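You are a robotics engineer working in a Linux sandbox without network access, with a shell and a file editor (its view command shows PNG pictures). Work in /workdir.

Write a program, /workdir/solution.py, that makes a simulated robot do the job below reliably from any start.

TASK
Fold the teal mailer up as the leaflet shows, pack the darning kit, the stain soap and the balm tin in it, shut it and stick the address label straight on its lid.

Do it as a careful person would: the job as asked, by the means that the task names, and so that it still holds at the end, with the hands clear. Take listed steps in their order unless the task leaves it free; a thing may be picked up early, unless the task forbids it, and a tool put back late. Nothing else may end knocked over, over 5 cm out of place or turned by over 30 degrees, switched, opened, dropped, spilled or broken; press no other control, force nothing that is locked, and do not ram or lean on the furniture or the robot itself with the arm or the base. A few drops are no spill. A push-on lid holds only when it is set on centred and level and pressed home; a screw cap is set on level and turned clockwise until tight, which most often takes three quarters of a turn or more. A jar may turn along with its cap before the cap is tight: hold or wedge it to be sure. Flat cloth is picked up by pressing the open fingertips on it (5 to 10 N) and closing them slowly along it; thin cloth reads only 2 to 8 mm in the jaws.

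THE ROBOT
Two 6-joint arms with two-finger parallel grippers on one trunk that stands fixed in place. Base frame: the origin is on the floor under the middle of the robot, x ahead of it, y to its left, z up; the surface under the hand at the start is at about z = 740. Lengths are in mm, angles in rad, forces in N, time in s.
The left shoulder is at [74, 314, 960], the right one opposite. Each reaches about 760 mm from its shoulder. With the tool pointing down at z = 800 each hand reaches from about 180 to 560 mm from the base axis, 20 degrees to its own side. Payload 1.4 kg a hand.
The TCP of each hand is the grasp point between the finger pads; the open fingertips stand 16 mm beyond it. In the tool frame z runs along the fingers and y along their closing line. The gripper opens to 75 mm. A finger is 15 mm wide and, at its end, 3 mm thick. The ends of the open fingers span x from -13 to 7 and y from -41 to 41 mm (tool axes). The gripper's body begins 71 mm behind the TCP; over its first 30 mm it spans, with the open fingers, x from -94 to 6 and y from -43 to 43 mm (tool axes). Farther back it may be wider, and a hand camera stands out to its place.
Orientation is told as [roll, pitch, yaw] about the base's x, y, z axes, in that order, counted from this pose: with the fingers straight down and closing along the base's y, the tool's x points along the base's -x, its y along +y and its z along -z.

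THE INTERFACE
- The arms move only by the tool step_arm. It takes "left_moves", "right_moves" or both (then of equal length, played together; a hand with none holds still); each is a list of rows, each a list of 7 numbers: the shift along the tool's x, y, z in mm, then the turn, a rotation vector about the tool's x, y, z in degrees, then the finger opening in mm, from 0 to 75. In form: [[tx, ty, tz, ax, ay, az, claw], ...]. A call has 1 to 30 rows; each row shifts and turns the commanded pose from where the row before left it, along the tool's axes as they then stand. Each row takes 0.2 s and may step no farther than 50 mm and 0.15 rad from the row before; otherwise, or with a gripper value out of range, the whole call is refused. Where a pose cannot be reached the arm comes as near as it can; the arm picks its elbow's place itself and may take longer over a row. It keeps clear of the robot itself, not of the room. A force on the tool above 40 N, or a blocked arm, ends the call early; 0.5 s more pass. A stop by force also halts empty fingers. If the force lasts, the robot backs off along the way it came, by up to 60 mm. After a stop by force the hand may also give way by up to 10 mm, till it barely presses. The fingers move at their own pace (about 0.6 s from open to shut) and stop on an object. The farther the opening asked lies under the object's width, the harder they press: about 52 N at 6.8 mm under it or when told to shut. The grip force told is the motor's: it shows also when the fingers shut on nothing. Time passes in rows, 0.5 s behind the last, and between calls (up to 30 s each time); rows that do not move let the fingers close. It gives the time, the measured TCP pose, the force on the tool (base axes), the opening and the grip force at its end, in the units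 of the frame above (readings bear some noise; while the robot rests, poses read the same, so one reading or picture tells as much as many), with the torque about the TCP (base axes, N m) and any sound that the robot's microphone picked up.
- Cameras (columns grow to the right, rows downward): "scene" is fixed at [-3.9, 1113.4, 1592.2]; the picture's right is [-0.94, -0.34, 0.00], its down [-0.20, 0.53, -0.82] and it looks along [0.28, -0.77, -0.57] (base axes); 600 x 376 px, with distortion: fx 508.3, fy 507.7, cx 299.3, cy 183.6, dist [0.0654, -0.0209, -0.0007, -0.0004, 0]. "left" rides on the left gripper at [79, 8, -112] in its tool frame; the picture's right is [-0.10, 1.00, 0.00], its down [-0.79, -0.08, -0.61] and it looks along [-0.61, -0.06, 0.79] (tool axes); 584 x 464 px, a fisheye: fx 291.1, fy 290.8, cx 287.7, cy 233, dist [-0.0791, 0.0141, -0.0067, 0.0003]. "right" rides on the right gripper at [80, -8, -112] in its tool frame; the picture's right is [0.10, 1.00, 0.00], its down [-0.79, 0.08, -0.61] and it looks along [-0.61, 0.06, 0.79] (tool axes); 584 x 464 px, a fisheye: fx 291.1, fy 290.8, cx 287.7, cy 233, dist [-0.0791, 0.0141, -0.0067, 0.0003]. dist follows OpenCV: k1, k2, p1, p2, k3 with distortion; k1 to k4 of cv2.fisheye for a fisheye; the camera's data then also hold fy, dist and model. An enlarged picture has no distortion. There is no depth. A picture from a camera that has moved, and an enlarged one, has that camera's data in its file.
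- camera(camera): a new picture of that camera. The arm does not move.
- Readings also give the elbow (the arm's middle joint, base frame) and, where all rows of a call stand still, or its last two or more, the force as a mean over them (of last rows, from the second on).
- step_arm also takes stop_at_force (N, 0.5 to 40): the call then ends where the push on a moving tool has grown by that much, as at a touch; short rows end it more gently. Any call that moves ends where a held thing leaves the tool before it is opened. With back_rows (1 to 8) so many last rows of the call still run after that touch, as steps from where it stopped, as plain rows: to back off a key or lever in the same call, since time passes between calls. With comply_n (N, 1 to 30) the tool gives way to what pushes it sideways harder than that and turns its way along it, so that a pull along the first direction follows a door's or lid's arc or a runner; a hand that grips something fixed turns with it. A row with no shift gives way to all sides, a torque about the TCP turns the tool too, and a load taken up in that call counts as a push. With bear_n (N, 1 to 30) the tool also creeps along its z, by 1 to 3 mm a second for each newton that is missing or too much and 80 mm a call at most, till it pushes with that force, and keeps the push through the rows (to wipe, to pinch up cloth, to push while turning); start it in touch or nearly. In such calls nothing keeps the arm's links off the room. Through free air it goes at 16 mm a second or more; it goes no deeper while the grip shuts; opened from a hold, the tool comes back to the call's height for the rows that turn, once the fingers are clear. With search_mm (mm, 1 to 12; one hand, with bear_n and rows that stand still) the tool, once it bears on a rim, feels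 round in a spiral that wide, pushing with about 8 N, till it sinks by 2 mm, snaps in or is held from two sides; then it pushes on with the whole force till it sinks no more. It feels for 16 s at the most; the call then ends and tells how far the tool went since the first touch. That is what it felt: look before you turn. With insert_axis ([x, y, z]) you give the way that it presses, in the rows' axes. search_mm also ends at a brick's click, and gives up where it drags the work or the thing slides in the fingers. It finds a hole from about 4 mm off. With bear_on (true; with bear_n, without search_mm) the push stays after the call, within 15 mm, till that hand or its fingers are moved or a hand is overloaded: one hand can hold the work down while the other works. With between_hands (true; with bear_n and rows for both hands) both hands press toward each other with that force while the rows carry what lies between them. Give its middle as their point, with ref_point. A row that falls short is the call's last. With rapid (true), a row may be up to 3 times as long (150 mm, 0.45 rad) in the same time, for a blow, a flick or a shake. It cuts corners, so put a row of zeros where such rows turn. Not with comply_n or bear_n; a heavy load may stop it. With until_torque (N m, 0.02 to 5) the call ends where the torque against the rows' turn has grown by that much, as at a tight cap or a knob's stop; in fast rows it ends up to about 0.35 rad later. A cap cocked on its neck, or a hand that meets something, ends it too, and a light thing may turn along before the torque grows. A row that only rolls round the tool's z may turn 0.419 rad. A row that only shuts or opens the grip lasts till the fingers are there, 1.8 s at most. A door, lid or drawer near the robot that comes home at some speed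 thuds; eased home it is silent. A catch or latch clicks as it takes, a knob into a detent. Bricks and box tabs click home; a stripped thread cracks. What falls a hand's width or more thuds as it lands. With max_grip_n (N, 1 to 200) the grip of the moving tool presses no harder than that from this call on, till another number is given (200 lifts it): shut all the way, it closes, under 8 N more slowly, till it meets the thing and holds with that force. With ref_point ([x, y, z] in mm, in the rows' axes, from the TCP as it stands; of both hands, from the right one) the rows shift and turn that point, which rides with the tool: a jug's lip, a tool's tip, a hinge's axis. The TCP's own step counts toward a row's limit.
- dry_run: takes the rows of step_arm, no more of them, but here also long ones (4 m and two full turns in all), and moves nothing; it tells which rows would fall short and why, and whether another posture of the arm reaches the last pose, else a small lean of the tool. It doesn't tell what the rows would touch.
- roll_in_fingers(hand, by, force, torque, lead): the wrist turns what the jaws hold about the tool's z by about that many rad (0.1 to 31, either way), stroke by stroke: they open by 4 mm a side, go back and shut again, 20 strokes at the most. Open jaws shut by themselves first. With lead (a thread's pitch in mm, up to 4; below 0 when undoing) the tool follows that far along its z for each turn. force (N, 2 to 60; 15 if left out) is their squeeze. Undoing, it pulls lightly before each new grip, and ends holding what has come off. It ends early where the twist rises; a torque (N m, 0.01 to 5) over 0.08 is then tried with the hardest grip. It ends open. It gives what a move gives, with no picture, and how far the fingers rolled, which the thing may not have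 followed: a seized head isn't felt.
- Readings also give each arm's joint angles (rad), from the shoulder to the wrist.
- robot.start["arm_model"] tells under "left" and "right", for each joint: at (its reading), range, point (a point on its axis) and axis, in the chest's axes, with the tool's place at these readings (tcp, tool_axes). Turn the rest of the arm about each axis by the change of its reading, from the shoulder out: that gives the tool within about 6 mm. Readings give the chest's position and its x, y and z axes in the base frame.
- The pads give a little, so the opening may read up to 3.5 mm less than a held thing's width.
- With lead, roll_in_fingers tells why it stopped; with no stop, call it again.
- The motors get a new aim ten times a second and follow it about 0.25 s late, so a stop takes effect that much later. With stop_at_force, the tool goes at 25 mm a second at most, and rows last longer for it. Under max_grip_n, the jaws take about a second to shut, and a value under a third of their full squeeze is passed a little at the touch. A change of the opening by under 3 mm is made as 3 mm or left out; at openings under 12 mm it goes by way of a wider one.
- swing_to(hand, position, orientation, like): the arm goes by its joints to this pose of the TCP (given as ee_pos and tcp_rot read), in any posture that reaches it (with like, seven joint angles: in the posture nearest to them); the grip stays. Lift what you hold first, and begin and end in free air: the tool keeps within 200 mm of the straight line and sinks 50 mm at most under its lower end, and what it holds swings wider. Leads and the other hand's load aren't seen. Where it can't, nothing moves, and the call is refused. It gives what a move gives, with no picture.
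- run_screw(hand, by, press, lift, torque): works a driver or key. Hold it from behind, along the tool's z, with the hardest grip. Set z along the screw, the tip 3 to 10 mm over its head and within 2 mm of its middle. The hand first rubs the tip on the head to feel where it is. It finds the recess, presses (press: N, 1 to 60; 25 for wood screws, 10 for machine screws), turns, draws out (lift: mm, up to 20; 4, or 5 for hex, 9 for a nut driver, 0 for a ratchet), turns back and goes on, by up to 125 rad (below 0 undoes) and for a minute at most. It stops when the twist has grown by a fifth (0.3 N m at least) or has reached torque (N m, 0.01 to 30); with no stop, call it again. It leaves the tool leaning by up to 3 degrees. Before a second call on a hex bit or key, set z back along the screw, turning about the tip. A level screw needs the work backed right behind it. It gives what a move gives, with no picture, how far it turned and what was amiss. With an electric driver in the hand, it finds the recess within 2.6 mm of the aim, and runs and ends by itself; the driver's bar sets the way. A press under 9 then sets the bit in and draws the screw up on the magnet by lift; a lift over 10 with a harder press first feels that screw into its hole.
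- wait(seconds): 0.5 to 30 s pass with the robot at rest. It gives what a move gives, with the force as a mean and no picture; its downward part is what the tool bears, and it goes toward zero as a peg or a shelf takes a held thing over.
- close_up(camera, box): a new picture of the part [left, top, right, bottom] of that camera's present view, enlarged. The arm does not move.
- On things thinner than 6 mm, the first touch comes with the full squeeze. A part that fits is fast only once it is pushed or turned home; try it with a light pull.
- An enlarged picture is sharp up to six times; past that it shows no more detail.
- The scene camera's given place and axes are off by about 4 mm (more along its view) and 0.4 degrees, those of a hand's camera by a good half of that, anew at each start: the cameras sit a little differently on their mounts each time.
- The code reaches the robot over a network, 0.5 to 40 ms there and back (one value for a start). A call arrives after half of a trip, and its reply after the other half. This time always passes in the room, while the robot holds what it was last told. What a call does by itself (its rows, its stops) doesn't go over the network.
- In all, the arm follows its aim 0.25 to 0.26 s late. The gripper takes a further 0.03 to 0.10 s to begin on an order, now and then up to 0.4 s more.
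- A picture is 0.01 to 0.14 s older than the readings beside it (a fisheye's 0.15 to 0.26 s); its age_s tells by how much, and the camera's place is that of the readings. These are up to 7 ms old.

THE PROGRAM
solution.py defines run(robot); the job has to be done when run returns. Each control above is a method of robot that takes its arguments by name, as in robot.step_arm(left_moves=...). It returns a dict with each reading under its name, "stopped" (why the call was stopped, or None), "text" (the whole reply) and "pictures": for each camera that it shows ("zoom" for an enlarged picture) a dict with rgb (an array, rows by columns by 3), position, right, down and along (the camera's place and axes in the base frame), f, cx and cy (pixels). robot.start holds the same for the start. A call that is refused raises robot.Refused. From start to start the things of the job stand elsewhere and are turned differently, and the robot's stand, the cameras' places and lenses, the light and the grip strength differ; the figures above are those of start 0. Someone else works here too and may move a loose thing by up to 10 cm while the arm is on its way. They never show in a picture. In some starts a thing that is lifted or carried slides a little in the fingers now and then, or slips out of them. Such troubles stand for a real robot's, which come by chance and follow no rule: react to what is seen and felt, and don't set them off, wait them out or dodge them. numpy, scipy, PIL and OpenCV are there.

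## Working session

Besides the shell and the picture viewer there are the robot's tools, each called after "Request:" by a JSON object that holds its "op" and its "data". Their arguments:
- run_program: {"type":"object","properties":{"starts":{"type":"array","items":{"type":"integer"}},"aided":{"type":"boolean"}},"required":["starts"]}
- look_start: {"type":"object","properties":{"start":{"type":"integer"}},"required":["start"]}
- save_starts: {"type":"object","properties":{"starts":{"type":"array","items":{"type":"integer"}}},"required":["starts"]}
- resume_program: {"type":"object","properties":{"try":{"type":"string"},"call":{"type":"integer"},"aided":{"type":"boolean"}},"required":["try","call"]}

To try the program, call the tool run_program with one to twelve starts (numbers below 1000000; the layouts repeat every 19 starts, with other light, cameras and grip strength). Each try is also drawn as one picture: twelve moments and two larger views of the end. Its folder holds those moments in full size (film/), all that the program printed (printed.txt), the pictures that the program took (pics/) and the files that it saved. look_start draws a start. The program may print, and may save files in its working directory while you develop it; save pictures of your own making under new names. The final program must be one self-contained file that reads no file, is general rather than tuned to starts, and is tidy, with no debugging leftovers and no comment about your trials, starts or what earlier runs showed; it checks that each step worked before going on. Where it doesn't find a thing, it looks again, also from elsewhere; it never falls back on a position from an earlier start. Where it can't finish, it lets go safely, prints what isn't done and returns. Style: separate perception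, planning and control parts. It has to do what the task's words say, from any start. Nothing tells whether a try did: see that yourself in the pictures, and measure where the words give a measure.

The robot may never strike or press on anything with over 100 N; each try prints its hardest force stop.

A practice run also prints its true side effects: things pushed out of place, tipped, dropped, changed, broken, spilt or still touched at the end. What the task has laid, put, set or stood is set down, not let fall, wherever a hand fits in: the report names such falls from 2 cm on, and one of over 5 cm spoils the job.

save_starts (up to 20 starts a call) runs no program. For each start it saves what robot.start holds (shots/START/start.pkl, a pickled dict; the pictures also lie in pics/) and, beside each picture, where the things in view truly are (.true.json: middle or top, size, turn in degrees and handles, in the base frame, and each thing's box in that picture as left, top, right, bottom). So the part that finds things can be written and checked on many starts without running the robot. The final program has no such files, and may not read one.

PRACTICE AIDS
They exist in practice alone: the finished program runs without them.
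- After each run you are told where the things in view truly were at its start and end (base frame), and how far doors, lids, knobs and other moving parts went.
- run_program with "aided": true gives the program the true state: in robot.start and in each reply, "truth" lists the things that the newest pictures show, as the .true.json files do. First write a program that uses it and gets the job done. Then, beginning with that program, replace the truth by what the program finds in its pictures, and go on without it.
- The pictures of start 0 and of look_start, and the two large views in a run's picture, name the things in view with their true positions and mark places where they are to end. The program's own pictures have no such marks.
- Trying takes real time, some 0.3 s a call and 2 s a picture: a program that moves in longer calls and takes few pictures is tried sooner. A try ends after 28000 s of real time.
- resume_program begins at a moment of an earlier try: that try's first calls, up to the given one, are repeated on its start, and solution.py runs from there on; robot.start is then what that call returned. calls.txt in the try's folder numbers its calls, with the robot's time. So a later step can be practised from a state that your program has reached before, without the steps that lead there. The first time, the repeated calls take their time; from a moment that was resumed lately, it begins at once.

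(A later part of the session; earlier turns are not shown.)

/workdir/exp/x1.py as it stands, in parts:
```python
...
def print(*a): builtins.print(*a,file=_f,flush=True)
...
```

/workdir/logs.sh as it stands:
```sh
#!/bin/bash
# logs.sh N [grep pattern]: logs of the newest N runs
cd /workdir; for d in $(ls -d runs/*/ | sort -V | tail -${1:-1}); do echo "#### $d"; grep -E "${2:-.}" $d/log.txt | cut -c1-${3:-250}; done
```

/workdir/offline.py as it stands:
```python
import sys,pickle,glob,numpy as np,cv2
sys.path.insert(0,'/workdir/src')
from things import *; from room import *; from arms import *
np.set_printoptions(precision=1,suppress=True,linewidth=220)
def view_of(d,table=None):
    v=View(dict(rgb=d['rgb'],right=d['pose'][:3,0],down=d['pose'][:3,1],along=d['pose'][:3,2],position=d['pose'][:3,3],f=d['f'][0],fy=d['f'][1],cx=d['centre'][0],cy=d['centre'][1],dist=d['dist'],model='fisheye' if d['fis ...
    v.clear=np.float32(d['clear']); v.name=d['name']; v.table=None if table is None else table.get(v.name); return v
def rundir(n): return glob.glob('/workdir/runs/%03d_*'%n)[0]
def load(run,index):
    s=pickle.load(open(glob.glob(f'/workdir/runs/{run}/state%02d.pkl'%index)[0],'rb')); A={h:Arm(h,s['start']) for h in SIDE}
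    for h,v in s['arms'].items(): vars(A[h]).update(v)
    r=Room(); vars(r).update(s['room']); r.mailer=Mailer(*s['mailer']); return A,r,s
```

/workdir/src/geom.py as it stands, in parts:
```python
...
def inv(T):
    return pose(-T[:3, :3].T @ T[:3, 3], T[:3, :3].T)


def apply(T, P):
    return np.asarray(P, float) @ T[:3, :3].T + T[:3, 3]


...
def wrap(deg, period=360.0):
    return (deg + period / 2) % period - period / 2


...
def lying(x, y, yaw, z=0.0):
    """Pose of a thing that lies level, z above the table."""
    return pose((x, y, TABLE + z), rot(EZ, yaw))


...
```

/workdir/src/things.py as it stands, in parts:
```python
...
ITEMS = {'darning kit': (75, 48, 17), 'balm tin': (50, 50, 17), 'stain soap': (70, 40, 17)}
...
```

Request:
{"op": "resume_program", "data": {"try": "111_start3", "call": 463, "aided": true}}

```text
start 3: the program ran to its end; ended at 1070 s after 35 calls; force stops 0; side effects: none; picture: runs/113_start3/film.png
truly, at the start (base frame, mm): teal mailer middle [234.0, -29.0, 741.0], turned -102.0 degrees; darning kit middle [418.0, 192.0, 748.0], turned -132.0 degrees; teal mailer inside top [238.0, -30.0, 743.0], turned -102.0 degrees; stain soap middle [255.0, 275.0, 748.0], turned -137.0 degrees; balm tin middle [379.0, 354.0, 748.0], turned 83.0 degrees; address label middle [465.0, -410.0, 815.0], turned -82.0 degrees; teal mailer back wall middle [331.0, -49.0, 741.0], turned to -0.0 degrees (shut 90.0, open 0.0); teal mailer left inner wall middle [278.0, 178.0, 741.0], turned to 0.0 degrees (shut 90.0, open 0.0); teal mailer right outer wall middle [206.0, -163.0, 741.0], turned to 0.0 degrees (shut 90.0, open 0.0); teal mailer left wall top middle [270.0, 142.0, 741.0], turned to 0.0 degrees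 (shut 90.0, open 0.0); teal mailer right back ear middle [303.0, -175.0, 741.0], turned to 0.0 degrees (shut 90.0, open 0.0); teal mailer front wall middle [139.0, -9.0, 741.0], turned to 0.0 degrees (shut 90.0, open 0.0); teal mailer right wall top middle [198.0, -200.0, 741.0], turned to 0.0 degrees (shut 90.0, open 0.0); teal mailer left outer wall middle [263.0, 106.0, 741.0], turned to 0.0 degrees (shut 90.0, open 0.0); teal mailer lid middle [425.0, -69.0, 741.0], turned to -0.0 degrees (shut 90.0, open 0.0); teal mailer left back ear middle [356.0, 77.0, 741.0], turned to 0.0 degrees (shut 90.0, open 0.0)
truly, at the end (base frame, mm): address label middle [396.0, 34.0, 809.0], turned -90.0 degrees; label feeder middle [503.0, -405.0, 777.0], turned -82.0 degrees; teal mailer left wall top middle [397.0, 136.0, 810.0], turned to 83.9 degrees (shut 90.0, open 0.0); teal mailer left outer wall middle [397.0, 139.0, 776.0], turned to 89.6 degrees (shut 90.0, open 0.0); teal mailer left inner wall middle [397.0, 132.0, 777.0], turned to 95.5 degrees (shut 90.0, open 0.0); teal mailer right wall top middle [394.0, -65.0, 809.0], turned to 90.9 degrees (shut 90.0, open 0.0); teal mailer right front ear middle [359.0, -64.0, 775.0], turned to 89.6 degrees (shut 90.0, open 0.0); teal mailer right outer wall middle [394.0, -68.0, 776.0], turned to 89.6 degrees (shut 90.0, open 0.0); teal mailer right inner wall middle [394.0, -61.0, 776.0], turned to 88.5 degrees (shut 90.0, open 0.0); teal mailer right lid wing middle [395.0, -50.0, 782.0], turned to 103.2 degrees (shut 90.0, open 0.0); teal mailer front wall middle [331.0, 37.0, 775.0], turned to 89.4 degrees (shut 90.0, open 0.0); teal mailer lid middle [396.0, 36.0, 807.0], turned to 91.2 degrees (shut 90.0, open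 0.0); teal mailer tuck flap middle [334.0, 37.0, 774.0], turned to 88.5 degrees (shut 90.0, open 0.0)
truly, parts that move: teal mailer back wall turns from 90 (shut) to 0 (open) degrees: -0 at the start, -0 to 161.9 on the way, 91 at the end; teal mailer left inner wall turns from 90 (shut) to 0 (open) degrees: 0 at the start, 0 to 108.5 on the way, 95.5 at the end; teal mailer right outer wall turns from 90 (shut) to 0 (open) degrees: 0 at the start, -2.8 to 90.3 on the way, 89.6 at the end; teal mailer left wall top turns from 90 (shut) to 0 (open) degrees: 0 at the start, 0 to 87.5 on the way, 83.9 at the end; teal mailer right back ear turns from 90 (shut) to 0 (open) degrees: 0 at the start, -77.3 to 148.3 on the way, 89.6 at the end; teal mailer front wall turns from 90 (shut) to 0 (open) degrees: 0 at the start, 0 to 89.5 on the way, 89.4 at the end; teal mailer right wall top turns from 90 (shut) to 0 (open) degrees: 0 at the start, 0 to 98 on the way, 90.9 at the end; teal mailer left outer wall turns from 90 (shut) to 0 (open) degrees: 0 at the start, -0.2 to 90.4 on the way, 89.6 at the end
```

```bash
cd /workdir && rm /tmp/x.py; ./logs.sh 1 . 200 | sed -E 's/ 14<inspect.*//' | head -70; for s in 3 5 9; do echo; sed -n '/== 17/,/== 19/p' runs/111_start$s/log.txt | sed -E 's/ 14<inspect.*//; s/lfe90 lbe90 //; s/ t0 / /' | cut -c1-200; done
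```

```text
#### runs/113_start3/
== 19 stick_label call 463 t=1000 TRUE 394,33,-1 t0 F90 B91 L87 T92 lfe90 lbe90 lw118 lo90 lt84 li96
  fit1 c474 v1 sup 0.94 n150 err [-2.8 -1.3  0.4] -1  14<label_in_hand:2587<stick_label:25
  label c474 onlid misfit 0.7 (array([ 7.4, -6.6, -0.8]), array([ 0.1, -1.2,  4.8])) eye [-41.  68. 332.] true in box [  3.  -3. 132.] 5.0 46
== 20 smooth_label call 482 t=1041 TRUE 394,33,-1 t0 F90 B91 L87 T92 lfe90 lbe90 lw118 lo90 lt84 li96 rw103
  fit2 c497 v1 sup 0.91 n181 err [-1.6 -0.6 -1. ] 0 
  label c497 onlid misfit 0.3 (array([-0.3, -1.7,  0.1]), array([0. , 0. , 0.1])) eye [-83.  13. 235.] true in box [ 0. -2. 70.] 1.0 2
== END call 498 t=1070 cpu 2 TRUE 394,33,-1 t0 lfe90 lbe90 lw130 lo90 lt84 li96 rfe90 ro90 rt91 ri88

== 17 fold_wings call 416 t=878 TRUE 403,12,2 F90 B89 lw-6 lo90 lt85 li96 ri88
  fit43 c418 v1 sup 0.96 n247 err [ 0.4 -0.7  0.5] -1 L-3~1/-1 rw1~2/-0
  fit44 c425 v1 sup 0.94 n222 err [-0.4 -2.1  0.1] 0 L-1~1/? rw50~2/46
  fit45 c432 v1 sup 0.92 n207 err [-0.5 -0.2 -0.2] -0 L-4~0/0 lw-1~3/-6
  fit46 c439 v1 sup 0.94 n226 err [-0.4  0.3 -0.4] -1 L-4~0/0 lw49~2/45
== 18 shut_lid call 444 t=950 TRUE 396,19,2 B90 T44 lw103 lt84 rbe90 rw172 ro90 rt91 ri88
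    @2486 c446 r tip[  5. -73. 123.] lag[-2. -4. -1.] a3 w5.0 394,31,-1 F90 B91 L42 T44 rfe90 rbe90 rw172 ro90 rt91 ri88
  fit47 c448 v1 sup 0.96 n215 err [-2.4 -0.7 -1.3] -0 L43~1/42 T43~3/44
    @2491 c450 l tip[-28.  26. 174.] lag[-3.  1.  0.] a1 w72.3 394,31,-1 L42 T44 lw103 lt84 rfe90 rbe90 rw172 ro90 rt91 ri88
    @2493 c451 l tip[ -4.  28. 116.] lag[ 3.  5. -6.] a1 w72.3 r tip[  2. -73. 122.] lag[-5. -3. -2.] a2 w5.0 394,32,-1 L43 T114 lw103 lt84 rfe90 rbe90 rw172 ro90 rt91 ri88
    @2494 c452 l tip[-10.  27. 116.] lag[-0.  4. -4.] a1 w63.2 r tip[  5. -72. 124.] lag[-1. -3.  0.] a1 w4.8 395,32,-1 L43 T115 lw103 lt84 rfe90 rbe90 rw172 ro90 rt91 ri88
    @2495 c453 r tip[ -20. -147.  157.] lag[ 3. -1. -1.] a0 w61.8 395,33,-1 F90 L43 T115 lfe90 lw103 lo90 lt84 li96 rw105 rt91
    @2496 c454 l tip[-26.  26.  83.] lag[-1.  4. -3.] a1 w62.7 395,33,-1 F90 B91 L68 T114 lw103 lo90 lt84 li96
    @2497 c455 l tip[-42.  25. 117.] lag[-5.  2. -6.] a2 w74.8 394,33,-1 F90 L81 T97 lfe90 lw103 lo90 lt84 li96 rw103 rt91
  fit48 c458 v1 sup 0.88 n162 err [-2.7 -0.1  0.4] -0 L83~1/81
    @2500 c460 l tip[-44.  26.  84.] lag[-5.  1. 16.] a1 w0.0 394,33,-1 F90 B91 L82 T96 lw103 lo90 lt84 li96
    @2500 c461 l tip[-45.  28.  81.] lag[-6.  3. 14.] a1 w0.0 394,33,-1 F90 B91 L83 T96 lw104 lo90 lt84 li96
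    @2500 c463 l tip[-44.  28. 124.] lag[-5.  2. -6.] a2 w0.0 394,33,-1 F90 B91 L87 T92 lw118 lo90 lt84 li96
== 19 stick_label call 463 t=1000 TRUE 394,33,-1 F90 B91 L87 T92 lw118 lo90 lt84 li96

== 17 fold_wings call 360 t=781 TRUE 399,5,2 F89 B89 lw-8 lo90 lt92 li88 ri87
  fit34 c362 v1 sup 0.95 n245 err [-0.3  1.3  0.3] -0 L-3~0/-2 rw1~2/-0
  fit35 c369 v1 sup 0.91 n213 err [-0.6 -0.7  0.1] 0 L-6~1/? rw52~3/46
  fit36 c376 v1 sup 0.89 n226 err [0.2 1.1 0.1] -0 L-1~1/-1 lw-3~3/-8
  fit37 c383 v1 sup 0.84 n215 err [-0.2  1.6 -0.1] 0 L0~1/-0 lw47~2/45
== 18 shut_lid call 388 t=852 TRUE 389,13,1 B90 T40 lw103 lt91 rbe90 rw172 ro90 rt93 ri87
    @2486 c390 r tip[  5. -71. 124.] lag[-2. -3. -0.] a2 w4.8 388,25,-2 F90 B91 L42 T40 rfe90 rbe90 rw172 ro90 rt93 ri87
  fit38 c392 v1 sup 0.85 n176 err [-4.8 -0.6 -0.9] 1 L44~1/42 T39~2/40
    @2491 c394 l tip[-32.  24. 173.] lag[-3.  0. -1.] a1 w71.9 388,25,-2 L42 T40 lw103 lt91 rfe90 rbe90 rw172 ro90 rt93 ri87
    @2493 c395 l tip[ -5.  27. 115.] lag[ 4.  3. -5.] a1 w72.3 r tip[  3. -70. 123.] lag[-5. -2. -1.] a2 w5.0 387,26,-2 L42 T112 lw103 lt91 rfe90 rbe90 rw172 ro90 rt93 ri87
   STOP call 396 stopped in row 5 (left hand): the held thing left the tool; the commanded pose is now the measured one [] _move:42<shut_lid:2494<_run_code:88<_run_module_as_main:203
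    @2494 c397 l tip[-14.  26. 123.] lag[-1.  2.  4.] a0 w62.0 r tip[  6. -69. 126.] lag[ 1. -2.  2.] a1 w4.6 389,25,-1 t1 L42 T107 lw103 lt91 rfe90 rbe90 rw172 ro90 rt93 ri87
    @2495 c398 r tip[ -26. -144.  156.] lag[ 0.  1. -2.] a0 w61.6 389,27,-1 F90 L43 T105 lfe90 lw103 lo90 lt91 li88 rw103 rt93
    @2496 c399 l tip[-34.  24.  96.] lag[-5.  1. 10.] a1 w62.8 390,27,-1 F91 L60 T101 lfe90 lw103 lo90 lt91 li88 rw103 rt93
    @2497 c400 l tip[-42.  24. 120.] lag[ 1.  1. -3.] a0 w75.0 391,27,-1 F91 L58 T51 lfe90 lw102 lo90 lt91 li88 rw103 rt93
   weak c403 v1 sup 0.52 [0.6 0.6 0.4]
   weak c403 v1 sup 0.50 [0.6 0.6 0.4]
   weak c405 v2 sup 0.67 [0.4 0.5 0.2]
   weak c405 v2 sup 0.67 [0.4 0.5 0.2]
   weak c407 v3 sup 0.75 [0.3 0.3 0.2]
  fit39 c407 v3 sup 0.75 n585 err [-1.7  1.9 -2.3] 0 L49~0/48
FAIL Trouble('the tuck flap has not gone into the box') [('shut_lid', 2500), ('press_lid', 2505)] call 407 TRUE 391,27,-1 F91 L48 T52 lfe90 lw102 lo90 lt91 li88 rw103 rt93

== 17 fold_wings call 308 t=655 TRUE 409,11,2 F89 B89 lw-8 lo90 lt92 li88 ri87
  fit32 c310 v1 sup 0.91 n249 err [0.5 1.5 0.5] -1 L-1~0/-1 rw0~2/0
  fit33 c317 v1 sup 0.94 n222 err [ 1.2 -1.1  0.3] -1 L-1~1/1 rw52~2/46
  fit34 c324 v1 sup 0.89 n217 err [1.2 0.5 0.3] 0 L-2~1/0 lw-1~3/-8
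  fit35 c331 v1 sup 0.91 n219 err [1.5 0.4 0.2] -0 L-2~0/0 lw51~2/45
== 18 shut_lid call 336 t=727 TRUE 402,18,-0 B90 T44 lw103 lt91 rbe90 rw172 ro90 rt92 ri87
    @2486 c338 r tip[  4. -71. 126.] lag[-3. -4.  0.] a3 w5.2 402,28,-2 F90 B91 L42 T44 rfe90 rbe90 rw172 ro90 rt92 ri87
  fit36 c340 v1 sup 0.94 n194 err [-4.5 -0.1 -0.2] -0 L44~1/42 T44~3/44
    @2491 c342 l tip[-31.  25. 172.] lag[-2.  0.  1.] a1 w72.4 402,28,-2 L42 T44 lw103 lt91 rfe90 rbe90 rw172 ro90 rt92 ri87
    @2493 c343 l tip[ -3.  28. 116.] lag[ 7.  3. -4.] a2 w72.2 r tip[  1. -70. 124.] lag[-6. -3. -0.] a2 w5.3 402,28,-2 L43 T114 lw103 lt91 rfe90 rbe90 rw172 ro90 rt92 ri87
    @2494 c344 l tip[ -9.  27. 116.] lag[ 5.  2. -2.] a1 w63.4 r tip[  5. -70. 127.] lag[-1. -2.  3.] a2 w5.0 403,28,-2 L42 T115 lw102 lt91 rfe90 rbe90 rw172 ro90 rt92 ri87
   STOP call 345 stopped in row 6 (left hand): the held thing left the tool; the commanded pose is now the measured one [] _move:42<follow:1877<shut_lid:2495<_run_code:88<_run_module_as_main:20
    @2495 c346 r tip[ -23. -143.  157.] lag[ 1.  1. -1.] a0 w61.9 402,29,-2 F90 L44 T115 lfe90 lw102 lo90 lt91 li88 rw103 rt92
    @2496 c347 l tip[-23.  26.  84.] lag[ 3.  2. -2.] a1 w61.7 402,29,-2 F90 L67 T114 lw102 lo90 lt91 li88 rt92
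    @2497 c348 l tip[-40.  24. 120.] lag[ 1.  0. -3.] a0 w75.0 403,29,-2 F89 L91 T89 lw102 lo90 lt91 li88 rt92
   weak c351 v1 sup 0.70 [0.3 0.5 0.2]
   weak c353 v2 sup 0.77 [0.3 0.4 0.2]
  fit37 c353 v2 sup 0.77 n365 err [-1.1 -0.2 -0.6] -1 L83~1/91
    @2500 c355 l tip[-36.  24.  69.] lag[ 0. -1.  3.] a0 w0.0 403,29,-2 F89 B91 L91 T89 lw102 lo90 lt91 li88
    @2500 c356 l tip[-37.  25.  68.] lag[-0. -0.  2.] a0 w0.0 403,29,-2 F89 B91 L91 T89 lw102 lo90 lt91 li88
    @2500 c358 l tip[-39.  26. 124.] lag[-2.  0. -5.] a0 w0.0 403,29,-2 F89 B91 L91 T88 lw102 lo90 lt91 li88
== 19 stick_label call 358 t=782 TRUE 403,29,-2 F89 B91 L91 T88 lw102 lo90 lt91 li88
```

```bash
cd /workdir; sed -n '/== 15/,/== 17/p' runs/111_start3/log.txt | sed -E 's/ 14<inspect.*//; s/lfe90 lbe90 //; s/ t0 / /' | cut -c1-150; cat > /tmp/it.py <<'E'
import sys; sys.path.insert(0,'/workdir')
from offline import *
for d in sorted(glob.glob('runs/111_start*')+glob.glob('runs/105_start0')+glob.glob('runs/106_start4')):
    for i in (16,17,18):
        f=d+'/state%02d.pkl'%i
        if not glob.glob(f): continue
        a=pickle.load(open(f,'rb'))['all']; m=a['teal mailer']; T=lying(*m['centre'][:2],m['yaw']+90)
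        print(d[5:],i,*['%s %s %.0f t%s|'%(n[:4],apply(inv(T),a[n]['centre']).round(),wrap(a[n]['yaw']-m['yaw']-90,180),a[n]['tilt']) for n in ITEMS])
E
python3 /tmp/it.py
```

```text
== 15 pack call 314 t=672 TRUE 411,65,9 lo90 lt87 li94 rfe90 ro90 rt91 ri88
  fit28 c321 v1 sup 0.90 n174 err [-0.9 -1.3 -0.5] -0 L0~1/-0
  item darning kit moved 4 err [-0.6  1.3  0. ] -0
  fit29 c328 v1 sup 0.80 n219 err [ 0.2  1.1 -1. ] -0 L1~1/-0 14<approach:1944<pack_item:2398<pack
  fit30 c334 v1 sup 0.93 n205 err [-0.9 -0.1 -0.6] -0 L-0~1/-0
  fit31 c340 v1 sup 0.94 n214 err [-0.5 -0.   0. ] -0 L0~1/-0
  item stain soap moved 6 err [-1.4  0.2  0. ] -0
   STOP call 346 stopped in row 9 (left hand): the held thing left the tool; the commanded pose is now the measured one [] travel:1863<approach:1941<p
  fit32 c348 v1 sup 0.96 n261 err [ 0.4  1.4 -0.7] -0 L0~1/-0 14<approach:1944<pack_item:2398<pack
  item stain soap moved 2 err [-1.3  0.   0. ] -0
  fit33 c361 v1 sup 0.95 n257 err [ 0.1 -0.1 -1.2] -1 L1~1/-0 14<approach:1944<pack_item:2398<pack
  fit34 c367 v1 sup 0.90 n146 err [ 0.1 -0.7  0. ] -1 L0~1/-0
  fit35 c373 v1 sup 0.93 n163 err [-0.1 -1.6  0.3] -0 L1~1/-0
  fit36 c379 v1 sup 0.93 n167 err [ 0.  -1.6 -0.2] -0 L1~0/-0
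  item balm tin moved 4 err [-0.  -5.1  0. ] -87
  fit37 c386 v1 sup 0.87 n195 err [ 3.3 -0.2  0.2] 2 L1~1/-0 14<approach:1944<pack_item:2398<pack
  fit38 c392 v1 sup 0.92 n132 err [ 0.2 -1.3  0.2] -0 L-2~1/-2
== 16 crease_tuck call 393 t=833 TRUE 399,94,-10 F89 lw-6 lt86 rfe90 ro90 rt91 ri88
  fit39 c395 v1 sup 0.95 n241 err [-0.6  0.3  0.2] -0 B90~1/? L-2~2/-2
  fit40 c397 v1 sup 0.93 n282 err [-0.5  0.8 -0.7] -1  14<approach:1944<hold_wall:2232<crea
  pinch left 8.7 True
  fit41 c403 v1 sup 0.89 n173 err [ 4.1 -1.  -1.2] -1 L1~1/? T-1~4/-0
   STOP call 406 stopped in row 9 (right hand): the held thing left the tool; the commanded pose is now the measured one [] _move:42<follow:1877<twist
   weak c411 v1 sup 0.75 [0.4 0.5 0.3]
  fit42 c413 v2 sup 0.96 n525 err [ 1.7 -1.9  0.1] -2 L-1~0/-0 T53~1/?
== 17 fold_wings call 416 t=878 TRUE 403,12,2 F90 B89 lw-6 lo90 lt85 li96 ri88
105_start0 16 darn [ 2. 49. 11.] -4 t0| balm [ 4. -2. 11.] -7 t0| stai [  1. -50.  11.] 1 t0|
105_start0 17 darn [ 1. 50. 11.] -4 t0| balm [ 0. -3. 11.] -8 t0| stai [ -5. -50.  11.] 0 t0|
105_start0 18 darn [ 2. 50. 11.] -5 t0| balm [ 0. -3. 11.] -9 t0| stai [ -5. -50.  11.] -1 t0|
106_start4 16 darn [ 8. 51. 11.] -5 t0| balm [ 7.  1. 11.] 31 t0| stai [  3. -50.  11.] 3 t0|
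106_start4 17 darn [ 7. 50. 11.] -5 t0| balm [ 5.  1. 11.] 31 t0| stai [ -1. -48.  11.] 2 t0|
106_start4 18 darn [ 7. 50. 11.] -4 t0| balm [ 6.  1. 11.] 31 t0| stai [ -0. -49.  11.] 3 t0|
111_start10 16 darn [ 1. 48. 11.] -3 t0| balm [ 5. -1. 11.] -87 t0| stai [  3. -49.  11.] 3 t0|
111_start10 17 darn [ 1. 49. 11.] -3 t0| balm [ 2. -0. 11.] -89 t0| stai [ -3. -45.  11.] 2 t0|
111_start10 18 darn [ 1. 49. 11.] -3 t0| balm [ 2. -1. 11.] -88 t0| stai [ -3. -46.  11.] 2 t0|
111_start3 16 darn [ 2. 49. 11.] -4 t0| balm [ 8. -2. 11.] 19 t0| stai [  2. -52.  11.] 4 t0|
111_start3 17 darn [-0. 50. 11.] -4 t0| balm [ 3.  1. 11.] 17 t0| stai [ -5. -47.  11.] 3 t0|
111_start3 18 darn [-0. 51. 11.] -4 t0| balm [ 2.  2. 11.] 17 t0| stai [ -6. -47.  11.] 2 t0|
111_start5 16 darn [-4. 46. 11.] 6 t0| balm [ 5. -3. 11.] 6 t0| stai [ -6. -49.  11.] -2 t0|
111_start5 17 darn [-4. 46. 11.] 6 t0| balm [ 5. -3. 11.] 6 t0| stai [ -6. -49.  11.] -2 t0|
111_start5 18 darn [-4. 47. 12.] 7 t0| balm [ 6. -3. 11.] 7 t0| stai [ -5. -49.  12.] -1 t0|
111_start7 16 darn [ 0. 49. 11.] -3 t0| balm [ 3. -1. 11.] 46 t0| stai [ -1. -51.  11.] 1 t0|
111_start7 17 darn [-0. 49. 11.] -3 t0| balm [ 3. -0. 11.] 46 t0| stai [ -1. -51.  11.] 1 t0|
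111_start7 18 darn [ 1. 50. 12.] -3 t0| balm [ 4.  1. 12.] 46 t0| stai [  0. -50.  12.] 0 t0|
111_start9 16 darn [ 3. 48. 11.] -6 t0| balm [ 8. -8. 11.] 0 t0| stai [  4. -54.  11.] 2 t0|
111_start9 17 darn [ 1. 48. 11.] -7 t0| balm [ 2. -8. 11.] -2 t0| stai [ -5. -53.  11.] -1 t0|
111_start9 18 darn [-1. 48. 12.] -6 t0| balm [ 3. -8. 11.] -1 t0| stai [ -4. -53.  11.] 0 t0|
```

```bash
cd /workdir && for s in 3 5 9 8; do echo; sed -n '/== 9/,/== 10/p' runs/111_start$s/log.txt | head -19 | sed -E 's/ 14<inspect.*//; s/lfe90 lbe90 //; s/ t0 / /; s/_move.*//; s/lw-?[0-9]+ //' | cut -c1-130; done; sed -n '/== 5/,/== 9/p' runs/111_start8/log.txt | sed -E 's/ 14<inspect.*//' | cut -c1-150
```

```text
== 9 lock_wall('left',) call 251 t=532 TRUE 411,7,-8 F88 lo90 lt72 li108
    @2214 c253 l tip[-19.  94.  34.] lag[ 2. -3.  3.] a1 w20.4 411,7,-8 F88 lo89 lt67 li98
    @2215 c254 l tip[-19.  97.  33.] lag[2. 1. 3.] a0 w8.8 411,7,-8 F88 lo90 lt72 li108
    @2216 c255 l tip[-21.  98.  30.] lag[-0.  2. 12.] a0 w8.8 411,7,-8 F88 lo90 lt72 li108
    @2214 c256 l tip[-24.  98.  27.] lag[-3.  2. -4.] a1 w20.2 411,7,-8 F88 lo90 lt72 li107
    @2215 c257 l tip[-23.  97.  26.] lag[-2.  1. -3.] a0 w8.9 411,7,-8 F88 lo90 lt73 li107
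    @2216 c258 l tip[-25.  98.  25.] lag[-4.  2.  6.] a1 w8.9 411,7,-8 F88 lo90 lt73 li107
    @2217 c259 l tip[-23.  98.  27.] lag[ 2. -0.  2.] a0 w29.8 411,7,-8 F88 lo90 lt73 li106
    @2218 c260 l tip[-6. 92. 82.] lag[0. 0. 3.] a0 w0.0 411,7,-8 F88 lo90 lt73 li106
    @2220 c261 l tip[-10.  94.  71.] lag[-4.  2.  1.] a1 w0.0 411,7,-8 F88 lo90 lt75 li104
    heard: click, click 
    @2220 c262 l tip[-11.  95.  69.] lag[-5.  3. -1.] a2 w0.0 411,7,-8 F88 lo90 lt81 li98
    @2220 c263 l tip[-15.  96.  65.] lag[-9.  3. -5.] a2 w0.0 411,7,-8 F88 lo90 lt88 li92
    @2221 c264 l tip[-8. 92. 95.] lag[-2.  0. -4.] a1 w0.0 411,7,-8 F88 lo90 lt87 li92
== 10 change_hands call 264 t=557 TRUE 411,7,-8 F88 lo90 lt87 li92

== 9 lock_wall('left',) call 187 t=413 TRUE 413,3,-10 F86 lo90 lt70 li110
    @2214 c189 l tip[-19.  99.  33.] lag[ 2. -2.  3.] a1 w18.6 413,3,-10 F86 lo89 lt70 li97
    @2215 c190 l tip[-19. 101.  32.] lag[ 3. -0.  1.] a1 w13.3 413,3,-10 F86 lo90 lt71 li103
    @2216 c191 l tip[-22. 101.  20.] lag[ 0. -0.  1.] a0 w13.6 413,3,-10 F86 B90 lo90 lt71 li104
    @2214 c192 l tip[-22. 100.  24.] lag[ 0. -1. -5.] a1 w20.5 413,3,-10 F86 B90 lo89 lt71 li99
    @2215 c193 l tip[-22. 101.  25.] lag[-0.  0. -4.] a0 w12.7 413,3,-10 F86 lo90 lt70 li105
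    @2216 c194 l tip[-24. 102.  24.] lag[-3.  1.  5.] a1 w8.6 413,3,-10 F86 lo90 lt70 li110
    @2217 c195 l tip[-25. 104.  22.] lag[-0.  2. -0.] a0 w30.2 413,3,-10 F86 lo90 lt69 li109
    @2218 c196 l tip[-5. 98. 80.] lag[1. 1. 1.] a1 w0.0 413,3,-10 F86 lo90 lt69 li109
    @2220 c197 l tip[-10. 101.  72.] lag[-3.  4.  1.] a1 w0.0 413,3,-10 F86 lo90 lt69 li109
    @2220 c198 l tip[-11. 101.  71.] lag[-4.  4.  0.] a1 w0.0 413,3,-10 F86 lo90 lt70 li109
    @2220 c199 l tip[-15. 102.  68.] lag[-8.  5. -3.] a2 w0.0 413,3,-10 F86 lo90 lt70 li109
    @2221 c200 l tip[-9. 99. 94.] lag[-2.  2. -7.] a0 w0.0 413,3,-10 F86 lo90 lt70 li109
    @2224 c201 l tip[-20. 103.  32.] lag[2. 3. 2.] a1 w36.0 413,3,-10 F86 lo90 lt69 li109
    @2214 c202 l tip[-22. 104.  30.] lag[0. 3. 0.] a0 w20.0 413,3,-10 F86 lo90 lt69 li109
    @2215 c203 l tip[-22. 102.  30.] lag[ 0.  1. -0.] a0 w8.9 413,3,-10 F86 lo90 lt76 li104
    @2216 c204 l tip[-24. 102.  28.] lag[-2.  1.  9.] a0 w8.9 413,3,-10 F86 lo90 lt77 li104
    @2214 c205 l tip[-26. 101.  25.] lag[-4.  1. -4.] a0 w20.0 414,4,-10 F86 lo90 lt79 li100
    @2215 c206 l tip[-24. 102.  27.] lag[-3.  2. -3.] a0 w9.2 414,4,-10 F86 lo90 lt80 li100

== 9 lock_wall('left',) call 156 t=331 TRUE 408,-0,-8 F86 lo90 lt69 li111
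    @2214 c158 l tip[-17.  94.  35.] lag[ 3. -3.  4.] a1 w18.5 408,-0,-8 F86 lo89 lt69 li97
    @2215 c159 l tip[-17.  96.  33.] lag[ 3. -2.  2.] a1 w12.5 408,-0,-8 F86 lo90 lt70 li104
    @2216 c160 l tip[-18.  98.  17.] lag[ 2.  0. -2.] a0 w12.5 408,-0,-8 F86 B86 lo90 lt70 li107
    @2214 c161 l tip[-22.  99.  27.] lag[-3.  1. -4.] a1 w19.8 408,-0,-8 F86 B86 lo90 lt70 li107
    @2215 c162 l tip[-22.  97.  28.] lag[-2.  0. -3.] a0 w9.1 408,-0,-8 F86 B86 lo90 lt69 li111
    heard: click, click 
    @2216 c163 l tip[-23.  98.  19.] lag[-3.  1.  0.] a1 w9.2 408,-0,-8 F87 B88 lo90 lt80 li100
    @2217 c164 l tip[-21.  98.  19.] lag[ 2. -0.  1.] a0 w29.8 408,-0,-8 F87 B88 lo90 lt80 li99
    @2218 c165 l tip[-4. 93. 82.] lag[ 1. -0.  3.] a0 w0.0 408,-0,-8 F87 lo90 lt80 li99
    @2220 c166 l tip[-10.  96.  72.] lag[-5.  2.  1.] a1 w0.0 408,-0,-8 F87 lo90 lt80 li99
    @2220 c167 l tip[-10.  96.  70.] lag[-5.  3. -1.] a1 w0.0 408,-0,-8 F87 lo90 lt80 li99
    @2220 c168 l tip[-12.  98.  67.] lag[-7.  5. -4.] a2 w0.0 408,-0,-8 F87 lo90 lt94 li86
    @2221 c169 l tip[-5. 94. 96.] lag[-0.  0. -4.] a0 w0.0 408,-0,-8 F87 lo90 lt93 li86
== 10 change_hands call 169 t=355 TRUE 408,-0,-8 F87 lo90 lt93 li86

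== 9 lock_wall('left',) call 172 t=375 TRUE 405,6,-7 F83 lo90 lt68 li112
    @2214 c174 l tip[-16.  95.  33.] lag[ 3. -3.  3.] a1 w20.5 405,6,-7 F83 B90 lfe89 lbe90 lo89 lt67 li98
   STOP call 175 stopped in row 1 (left hand): the held thing left the tool; the commanded pose is now the measured one [] 
    @2215 c176 l tip[-17. 100.  32.] lag[2. 2. 2.] a1 w8.6 405,7,-7 F83 B90 lo90 lt69 li111
    @2216 c177 l tip[-18. 100.  32.] lag[ 0.  2. 13.] a1 w9.0 405,7,-7 F83 B90 lo90 lt69 li111
    @2214 c178 l tip[-23.  95.  23.] lag[-4. -2. -6.] a1 w20.2 405,7,-7 F83 B90 lo89 lt65 li103
    @2215 c179 l tip[-23.  99.  23.] lag[-4.  2. -7.] a1 w9.0 405,7,-7 F83 lo90 lt67 li113
    @2216 c180 l tip[-25. 100.  13.] lag[-6.  2. -6.] a1 w9.4 405,7,-7 F83 B90 lo90 lt68 li112
    @2217 c181 l tip[-23.  98.  12.] lag[ 1. -1.  0.] a1 w30.6 405,7,-7 F83 B90 lo89 lt65 li103
    @2218 c182 l tip[-2. 92. 83.] lag[ 2. -1.  4.] a1 w0.0 405,7,-7 F83 lfe89 lbe89 lo52 lt44 li67
    @2220 c183 l tip[-5. 91. 74.] lag[-1. -2.  4.] a1 w0.0 405,7,-7 F83 lfe94 lbe89 lo54 lt46 li71
    @2220 c184 l tip[-5. 89. 73.] lag[-1. -5.  2.] a1 w0.0 405,7,-7 F83 lfe99 lbe89 lo57 lt46 li71
    @2220 c185 l tip[-7. 85. 70.] lag[-3. -8. -1.] a2 w0.0 405,7,-7 F84 lfe109 lbe89 lo62 lt42 li74
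    @2221 c186 l tip[-5. 90. 95.] lag[-2. -4. -4.] a1 w0.0 405,7,-7 F83 lfe94 lbe89 lo52 lt42 li67
    @2224 c187 l tip[-17. 116.  57.] lag[ 1. 19. 26.] a5 w36.7 405,7,-7 F83 lfe72 lbe89 lo27 lt58 li64
   STOP call 188 stopped in row 4 (left hand): the held thing left the tool; the commanded pose is now the measured one [] 
    @2214 c189 l tip[-16. 101.  34.] lag[3. 3. 3.] a1 w20.2 405,7,-7 F82 lfe94 lbe95 lo19 lt64 li97
    @2215 c190 l tip[-16.  98.  34.] lag[3. 1. 3.] a1 w2.5 405,7,-7 F82 B90 lo15 lt63 li98
    @2216 c191 l tip[-14.  99.  22.] lag[5. 2. 4.] a1 w2.9 405,7,-7 F86 B90 lo15 lt65 li104
== 5 raise_front_wall call 123 t=251 TRUE 404,3,29 t0 B103 lbe-44 lw3
   weak c126 v1 sup 0.93 [0.7 1.  0.3]
  fit7 c128 v2 sup 0.90 n341 err [-2.   3.5  0.7] -1 B80~1/76 L-6~2/-3 lbe-33~2/-32 rbe-38~2/?
  pinch right 2.5 True
   STOP call 133 stopped in row 11 (left hand): the held thing left the tool; the commanded pose is now the measured one [] _move:42<raise_front_wall:
   STOP call 135 stopped in row 3 (left hand): the held thing left the tool; the commanded pose is now the measured one [] _move:42<raise_front_wall:2
== 6 fold_ears('left',) call 139 t=290 TRUE 426,9,-6 t0 F84 B94 rbe-32
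  fit8 c141 v1 sup 0.96 n288 err [-0.1 -1.   0.7] -1 F87~3/84 B95~1/94 L-2~2/-0 lbe-35~3/?
  fit9 c146 v1 sup 0.97 n293 err [-0.4 -1.3  2. ] 0 F87~3/82 B95~1/93 L-3~2/? lbe-35~3/?
  fit10 c153 v1 sup 0.97 n280 err [1.8 1.1 1.1] 1 F87~3/82 B94~1/93 L-2~1/? lfe82~25/94
  fit11 c160 v1 sup 0.94 n247 err [ 4.3  2.2 -0.5] 1 F85~2/82 B91~1/? L-3~1/? lbe82~25/89
== 7 raise_flap('left',) call 159 t=344 TRUE 411,8,-7 t0 F82 lfe94 lbe89 lw-8
  fit12 c169 v1 sup 0.96 n279 err [ 0.7 -1.  -0.3] -0 F85~3/83 B90~1/90 L-1~1/? lo41~1/? lt2~3/1 li1~3/1
== 8 roll_wall('left',) call 168 t=362 TRUE 405,6,-7 t0 F83 B90 lw-8 rbe-32
== 9 lock_wall('left',) call 172 t=375 TRUE 405,6,-7 t0 F83 lfe90 lbe90 lw-8 lo90 lt68 li112
```

```bash
cd /workdir && wc -l src/*.py && cat src/folding.py
```

```text
   252 src/arms.py
   127 src/body.py
    96 src/camera.py
    98 src/closing.py
   109 src/eyes.py
   229 src/folding.py
   201 src/geom.py
    19 src/job.py
    86 src/labelling.py
    70 src/mailer.py
   153 src/outline.py
   173 src/packing.py
   354 src/plans.py
    73 src/room.py
   250 src/stages.py
    72 src/survey.py
   197 src/things.py
   129 src/worker.py
  2688 total
import numpy as np
from worker import *


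class Folder(Worker):
    """Folds the flat blank up into an open box. Each crease is taken far beyond square, since it springs back."""

    def drag_blank(self):
        arms = self.mover.arms
        for attempt in range(4):
            self.inspect('left', near=scoop_ways()[0], target=(80, 40, 0))
            here, goal = self.room.mailer.T, self.places['scoop']
            if attempt or not can_drag(here, goal):
                goal = place_for_scoop(arms, self.room.fixed(), here)
            room = STAGES['scoop'].room(arms, here, self.room.fixed())
            if np.allclose(here, goal, atol=0.01) or room > 8 - 5 * attempt and (attempt or np.hypot(*gap(here, goal)) < 20):
                return
            ways = {h: best_drag(arms, h, here, goal, self.room.fixed())[1] for h in SIDE}
            self.approach({h: ways[h][0] for h in SIDE})
            self.mover.move({h: self.at(h, ways[h][1]) for h in SIDE}, rest=1)
            self.mover.move({h: self.at(h, ways[h][2:4]) for h in SIDE}, speed=40)
            self.mover.move({h: placed(goal, h, ways[h][4]) for h in SIDE}, speed=60, turn=15, rest=2)
            self.mover.move({h: placed(goal, h, ways[h][5:]) for h in SIDE})
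            self.expect(T=goal)
        raise Trouble('the blank cannot be drawn into reach')

    def scoop(self):
        """Gets a finger of the left hand under the lid's wing."""
        scoop, stop = scoop_ways(), backstop_ways()
        self.approach({'left': scoop[0], 'right': stop[0]})
        self.mover.move({'left': self.at('left', scoop[1]), 'right': self.at('right', stop[1])}, rest=1)
        self.mover.move({'left': self.at('left', scoop[2:4]), 'right': self.at('right', stop[2:4])}, speed=50, rest=2)
        for way in scoop[4:]:
            self.follow('left', way, speed=50)
        self.follow('right', stop[4:])

    def grip_lid(self):
        """Raises the lid with the back wall, and pinches it with the left hand."""
        loose = {'back': 10, 'lid': 4, 'left wing': 6}
        for attempt in range(5):
            start = max(self.fold('back') - 8, 10)
            if start > 10:
                self.reach('left', [raise_lid_way(start, 70), raise_lid_way(start)])
            else:
                self.scoop()
            pin = max((pin_base_ways(x) for x in (0, 7, 14, 21)),
                      key=lambda ways: min(room_for(self.mover.arms, 'right', self.at('right', ways), []), 10))
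            self.inspect('right', loose, pin[0], TIPPED, (60, 0, 0))
            self.expect(T=levelled(self.room.mailer.T))
            self.reach('right', pin, speed=70, rest=1)
            self.follow('left', [raise_lid_way(a) for a in (10, 20, 35, 50, 65, 80) if a >= start] + [lid_way(78, 7, opening=30)])
            self.follow('left', lid_way(82, 8), rest=3)
            held = 1.2 < self.mover['left'].width < 4.5
            if not held:
                self.back_off('left', 50, 90)
            self.follow('right', [Way(push=NO_PUSH), pin[0]])
            self.expect({'back': 80 if held else 20, 'lid': 7 * held, 'left wing': 0})
            self.rest('right')
            if held:
                return
            self.inspect('left', loose | {'back': 25}, scoop_ways()[0], target=(80, 40, 0))
        raise Trouble('the lid cannot be raised')

    def crease_back_wall(self):
        """The left hand lays the lid over the base, and the right one presses the back wall down."""
        goal, right = self.places['back'], self.mover['right']
        over = (self.at('left', [lid_way(62, 4)])
                + placed(self.places['upright'] @ pose((8, 0, 0)), 'left', [lid_way(62, 4)])
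                + placed(self.places['upright'], 'left', [lid_way(85, 8), lid_way(106, 8)])
                + placed(goal, 'left', [lid_way(114, 8), lid_way(126, 9), lid_way(141, 9), Way(push=(0, 0, -3))]))
        self.mover.go('left', over, speed=60, turn=20, rest=2)
        self.expect({'back': 138, 'lid': 8}, goal)
        self.inspect('right', {'back': 4, 'lid': 5}, press_back_way(138, 50))
        mailer = self.room.mailer
        grip = inv(mailer.T @ panel_pose('lid', mailer.folds)) @ self.mover['left'].pose
        self.reach('right', [press_back_way(138, 50), press_back_way(138, 6)], rest=1)
        for angle, force in ((141, 8), (146, 16), (150, 22), (154, 24), (156, 27), (157, 30)):
            self.mover.move({'right': self.at('right', press_back_way(angle, force=force)),
                             'left': self.at('left', lid_way(angle, min(4, 155 - angle), grip, push=(0, 0, -2)))},
                            speed=50, rest=3)
            if force >= 24:
                self.mover.wait(12)
                if apply(right.pose, (0, 0, TIP))[2] < mailer.T[2, 3] + 18:
                    break
        self.follow('right', [press_back_way(146), press_back_way(138, 10), press_back_way(138, 50)])
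        self.rest('right')
        self.follow('left', lid_way(125, 5, grip), speed=80, turn=25)
        self.mover.go('left', placed(self.places['front'], 'left', lid_way(102, 2)), speed=80, turn=25)
        self.expect({'back': 100, 'lid': 0, 'left back ear': -44, 'right back ear': -44}, self.places['front'])

    def raise_front_wall(self):
        """The left hand rocks the mailer by its lid, so that the right one can pinch the front wall and bend it up."""
        goal = self.places['front']
        self.mover.go('left', placed(goal, 'left', [lid_way(92), lid_way(80, tilt=10), lid_way(74, tilt=26)]),
                      speed=80, turn=20, rest=2)
        self.expect({'back': 82, 'lid': -8}, goal @ rocked(22))
        for attempt in range(3):
            self.inspect('right', {'back': 10, 'lid': 10, 'left back ear': 12, 'right back ear': 12},
                         front_way(0, 28, 75, 90), TIPPED, (-30, 0, 20))
            tilt = np.degrees(np.arcsin(-self.room.mailer.T[2, 0]))
            self.reach('right', [front_way(0, 50 - tilt, 75, back) for back in (80, 0)], rest=1)
            if self.pinch('right', 1.2, 8):
                break
            self.back_off('right', 75, 80)
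        else:
            raise Trouble('the front wall cannot be gripped')
        level, steps = levelled(self.room.mailer.T @ inv(rocked(tilt))), ((16, 40), (7, 65), (0, 90))
        self.mover.move({'right': [placed(level @ rocked(t), 'right', front_way(a)) for t, a in steps] + [Way(push=(0, 0, -8))],
                         'left': placed(goal, 'left', [lid_way(88 - t / 2, tilt=t) for t, _ in steps] + [Way()])},
                        turn=25, rest=2)
        if self.mover['right'].width < 1.2:
            raise Trouble('the front wall has slipped')
        self.mover.go('left', placed(goal, 'left', wing_back_ways()[:3]), speed=80, rest=3)
        self.mover.go('left', placed(goal, 'left', wing_back_ways()[3:]))
        self.expect({'front': 88, 'back': 88, 'lid': 0}, level)
        self.rest('left')
        self.carry('right', 'left')

    def has_slid(self, hand):
        return gap(self.mover[hand].pose, self.mover[hand].aim)[0] > 18

    def carry(self, hand, stage, force=14.0):
        """Slides the mailer to its place for a stage, and holds it down there."""
        goal, arm, self.stage = self.places[stage], self.mover[hand], stage
        held = arm.pose if self.has_slid(hand) else arm.aim
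        self.mover.go(hand, [Way(held, push=(0, 0, -2)), goal @ inv(levelled(self.room.mailer.T)) @ held], speed=60, turn=20)
        self.mover.press(hand, force)
        self.expect(T=goal)

    def inspect_held(self, hand, loose, near, target):
        """Looks at the mailer that the other hand holds, which brings it back to its place where its grip has slid."""
        holder = OTHER[hand]
        self.inspect(hand, loose, near, target=target)
        if self.has_slid(holder):
            self.rest(hand)
            self.carry(holder, self.stage, -self.mover[holder].push[2])
            self.inspect(hand, loose, near, target=target)

    def inspect_side(self, hand, parts, near):
        loose = {'front': 3, 'back': 5, 'lid': 5} | {f'{hand} {part}': spread for part, spread in parts.items()}
        self.inspect_held(hand, loose, near, (0, SIDE[hand] * 55, 40))

    def fold_ears(self, hand):
        self.inspect_side(hand, {'back ear': 12}, ear_ways('front')[0][0])
        for wall in ('front', 'back'):
            name, (approach, fold, away) = f'{hand} {wall} ear', ear_ways(wall)
            for attempt in range(3):
                self.reach(hand, approach, rest=1)
                self.follow(hand, fold, speed=70, rest=2)
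                self.mover.wait(8)
                self.follow(hand, away, speed=100)
                self.expect({name: 82})
                self.inspect_side(hand, {f'{wall} ear': 25}, away[-1])
                if self.fold(name) > 60:
                    break
            else:
                raise Trouble(f'the {name} does not stay folded')

    def raise_flap(self, hand):
        """The holding hand tips the mailer, so that this one gets under the side flap and breaks its crease."""
        holder, name = OTHER[hand], f'{hand} outer'
        under, (up, away) = under_flap_ways(hand), raise_flap_ways()
        for attempt in range(3):
            held = self.mover.state(holder)
            tipped = self.at(holder, Way(tipped_for(hand))).T @ inv(self.room.mailer.T) @ held.T
            self.reach(hand, under[:2])
            self.mover.go(holder, [Way(push=NO_PUSH), tipped], turn=15, rest=2)
            self.follow(hand, under[2:], speed=80, rest=1)
            self.mover.go(holder, [held.T, held], turn=15, rest=1)
            self.follow(hand, up, speed=70, rest=2)
            self.follow(hand, away, speed=110)
            self.expect({name: 40})
            self.inspect_side(hand, {'outer': 20, 'top': 4, 'inner': 4}, roll_ways()[0])
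            if self.fold(name) > 22:
                return
        raise Trouble(f'the {hand} side wall cannot be raised')

    def roll_wall(self, hand):
        """Rolls the flap over the ears and squeezes it into a double wall."""
        arm, self.mover.clicks = self.mover[hand], 0
        self.reach(hand, roll_ways(self.fold(f'{hand} outer') - 8), speed=70, rest=2)
        self.follow(hand, wall_way(32, 0, y=96.5), rest=3)
        for attempt in range(6):
            if arm.width < 10:
                break
            self.follow(hand, [Way(opening=min(arm.width + 7, 75)), wall_way(15, y=97.5)], rest=1)
            self.pinch(hand, 0, 10)
        if not 6 < arm.width < 10:
            raise Trouble(f'the {hand} wall does not close')
        self.mover.wait(4)
        self.expect(side_done(hand))

    def lock_wall(self, hand):
        """Slides the inner wall down under a light grip and presses on its top, till both its tabs have clicked in."""
        arm, T = self.mover[hand], self.room.mailer.T
        T = T @ pose((0, apply(inv(T) @ arm.pose, (0, 0, 10))[1] - SIDE[hand] * 99.5, 0))
        for attempt in range(4):
            for stroke in range(2):
                if self.mover.clicks < 2:
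                    self.mover.go(hand, placed(T, hand, [Way(opening=20, push=NO_PUSH), wall_way(30)]), rest=1, max_grip_n=10)
                    self.mover.go(hand, Way(opening=0), rest=9)
                    self.mover.go(hand, placed(T, hand, wall_way(18, push=(0, 0, -15))), speed=30, rest=2)
            self.mover.go(hand, [Way(arm.pose, push=NO_PUSH), Way(opening=30)], rest=1, max_grip_n=200)
            self.mover.go(hand, placed(T, hand, [wall_way(92), wall_top_way(90), wall_top_way(79)]), rest=1)
            for force in (3, 10, 20):
                self.mover.go(hand, placed(T, hand, wall_top_way(70, force)), speed=40, rest=2)
            self.mover.go(hand, placed(T, hand, [Way(push=NO_PUSH), wall_top_way(100)]))
            if self.mover.clicks >= 2 or attempt == 3:
                break
            self.mover.go(hand, placed(T, hand, [wall_way(92, 36), wall_way(30)]))
        if not self.mover.clicks:
            raise Trouble(f'the tabs of the {hand} wall do not click in')

    def hold_wall(self):
        """The left hand takes the box by its left wall."""
        for attempt in range(3):
            self.inspect('left', {'back': 3, 'lid': 5}, wall_hold_way(100))
            self.approach({'left': wall_hold_way(100, 40)})
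            self.follow('left', wall_hold_way(), rest=1)
            if self.pinch('left', 6, 11):
                return
            self.follow('left', [Way(opening=40), wall_hold_way(100)])
        raise Trouble('the left wall cannot be gripped')

    def change_hands(self):
        self.hold_wall()
        self.back_off('right', 40, 80)
        self.rest('right')
        self.carry('left', 'right')
```

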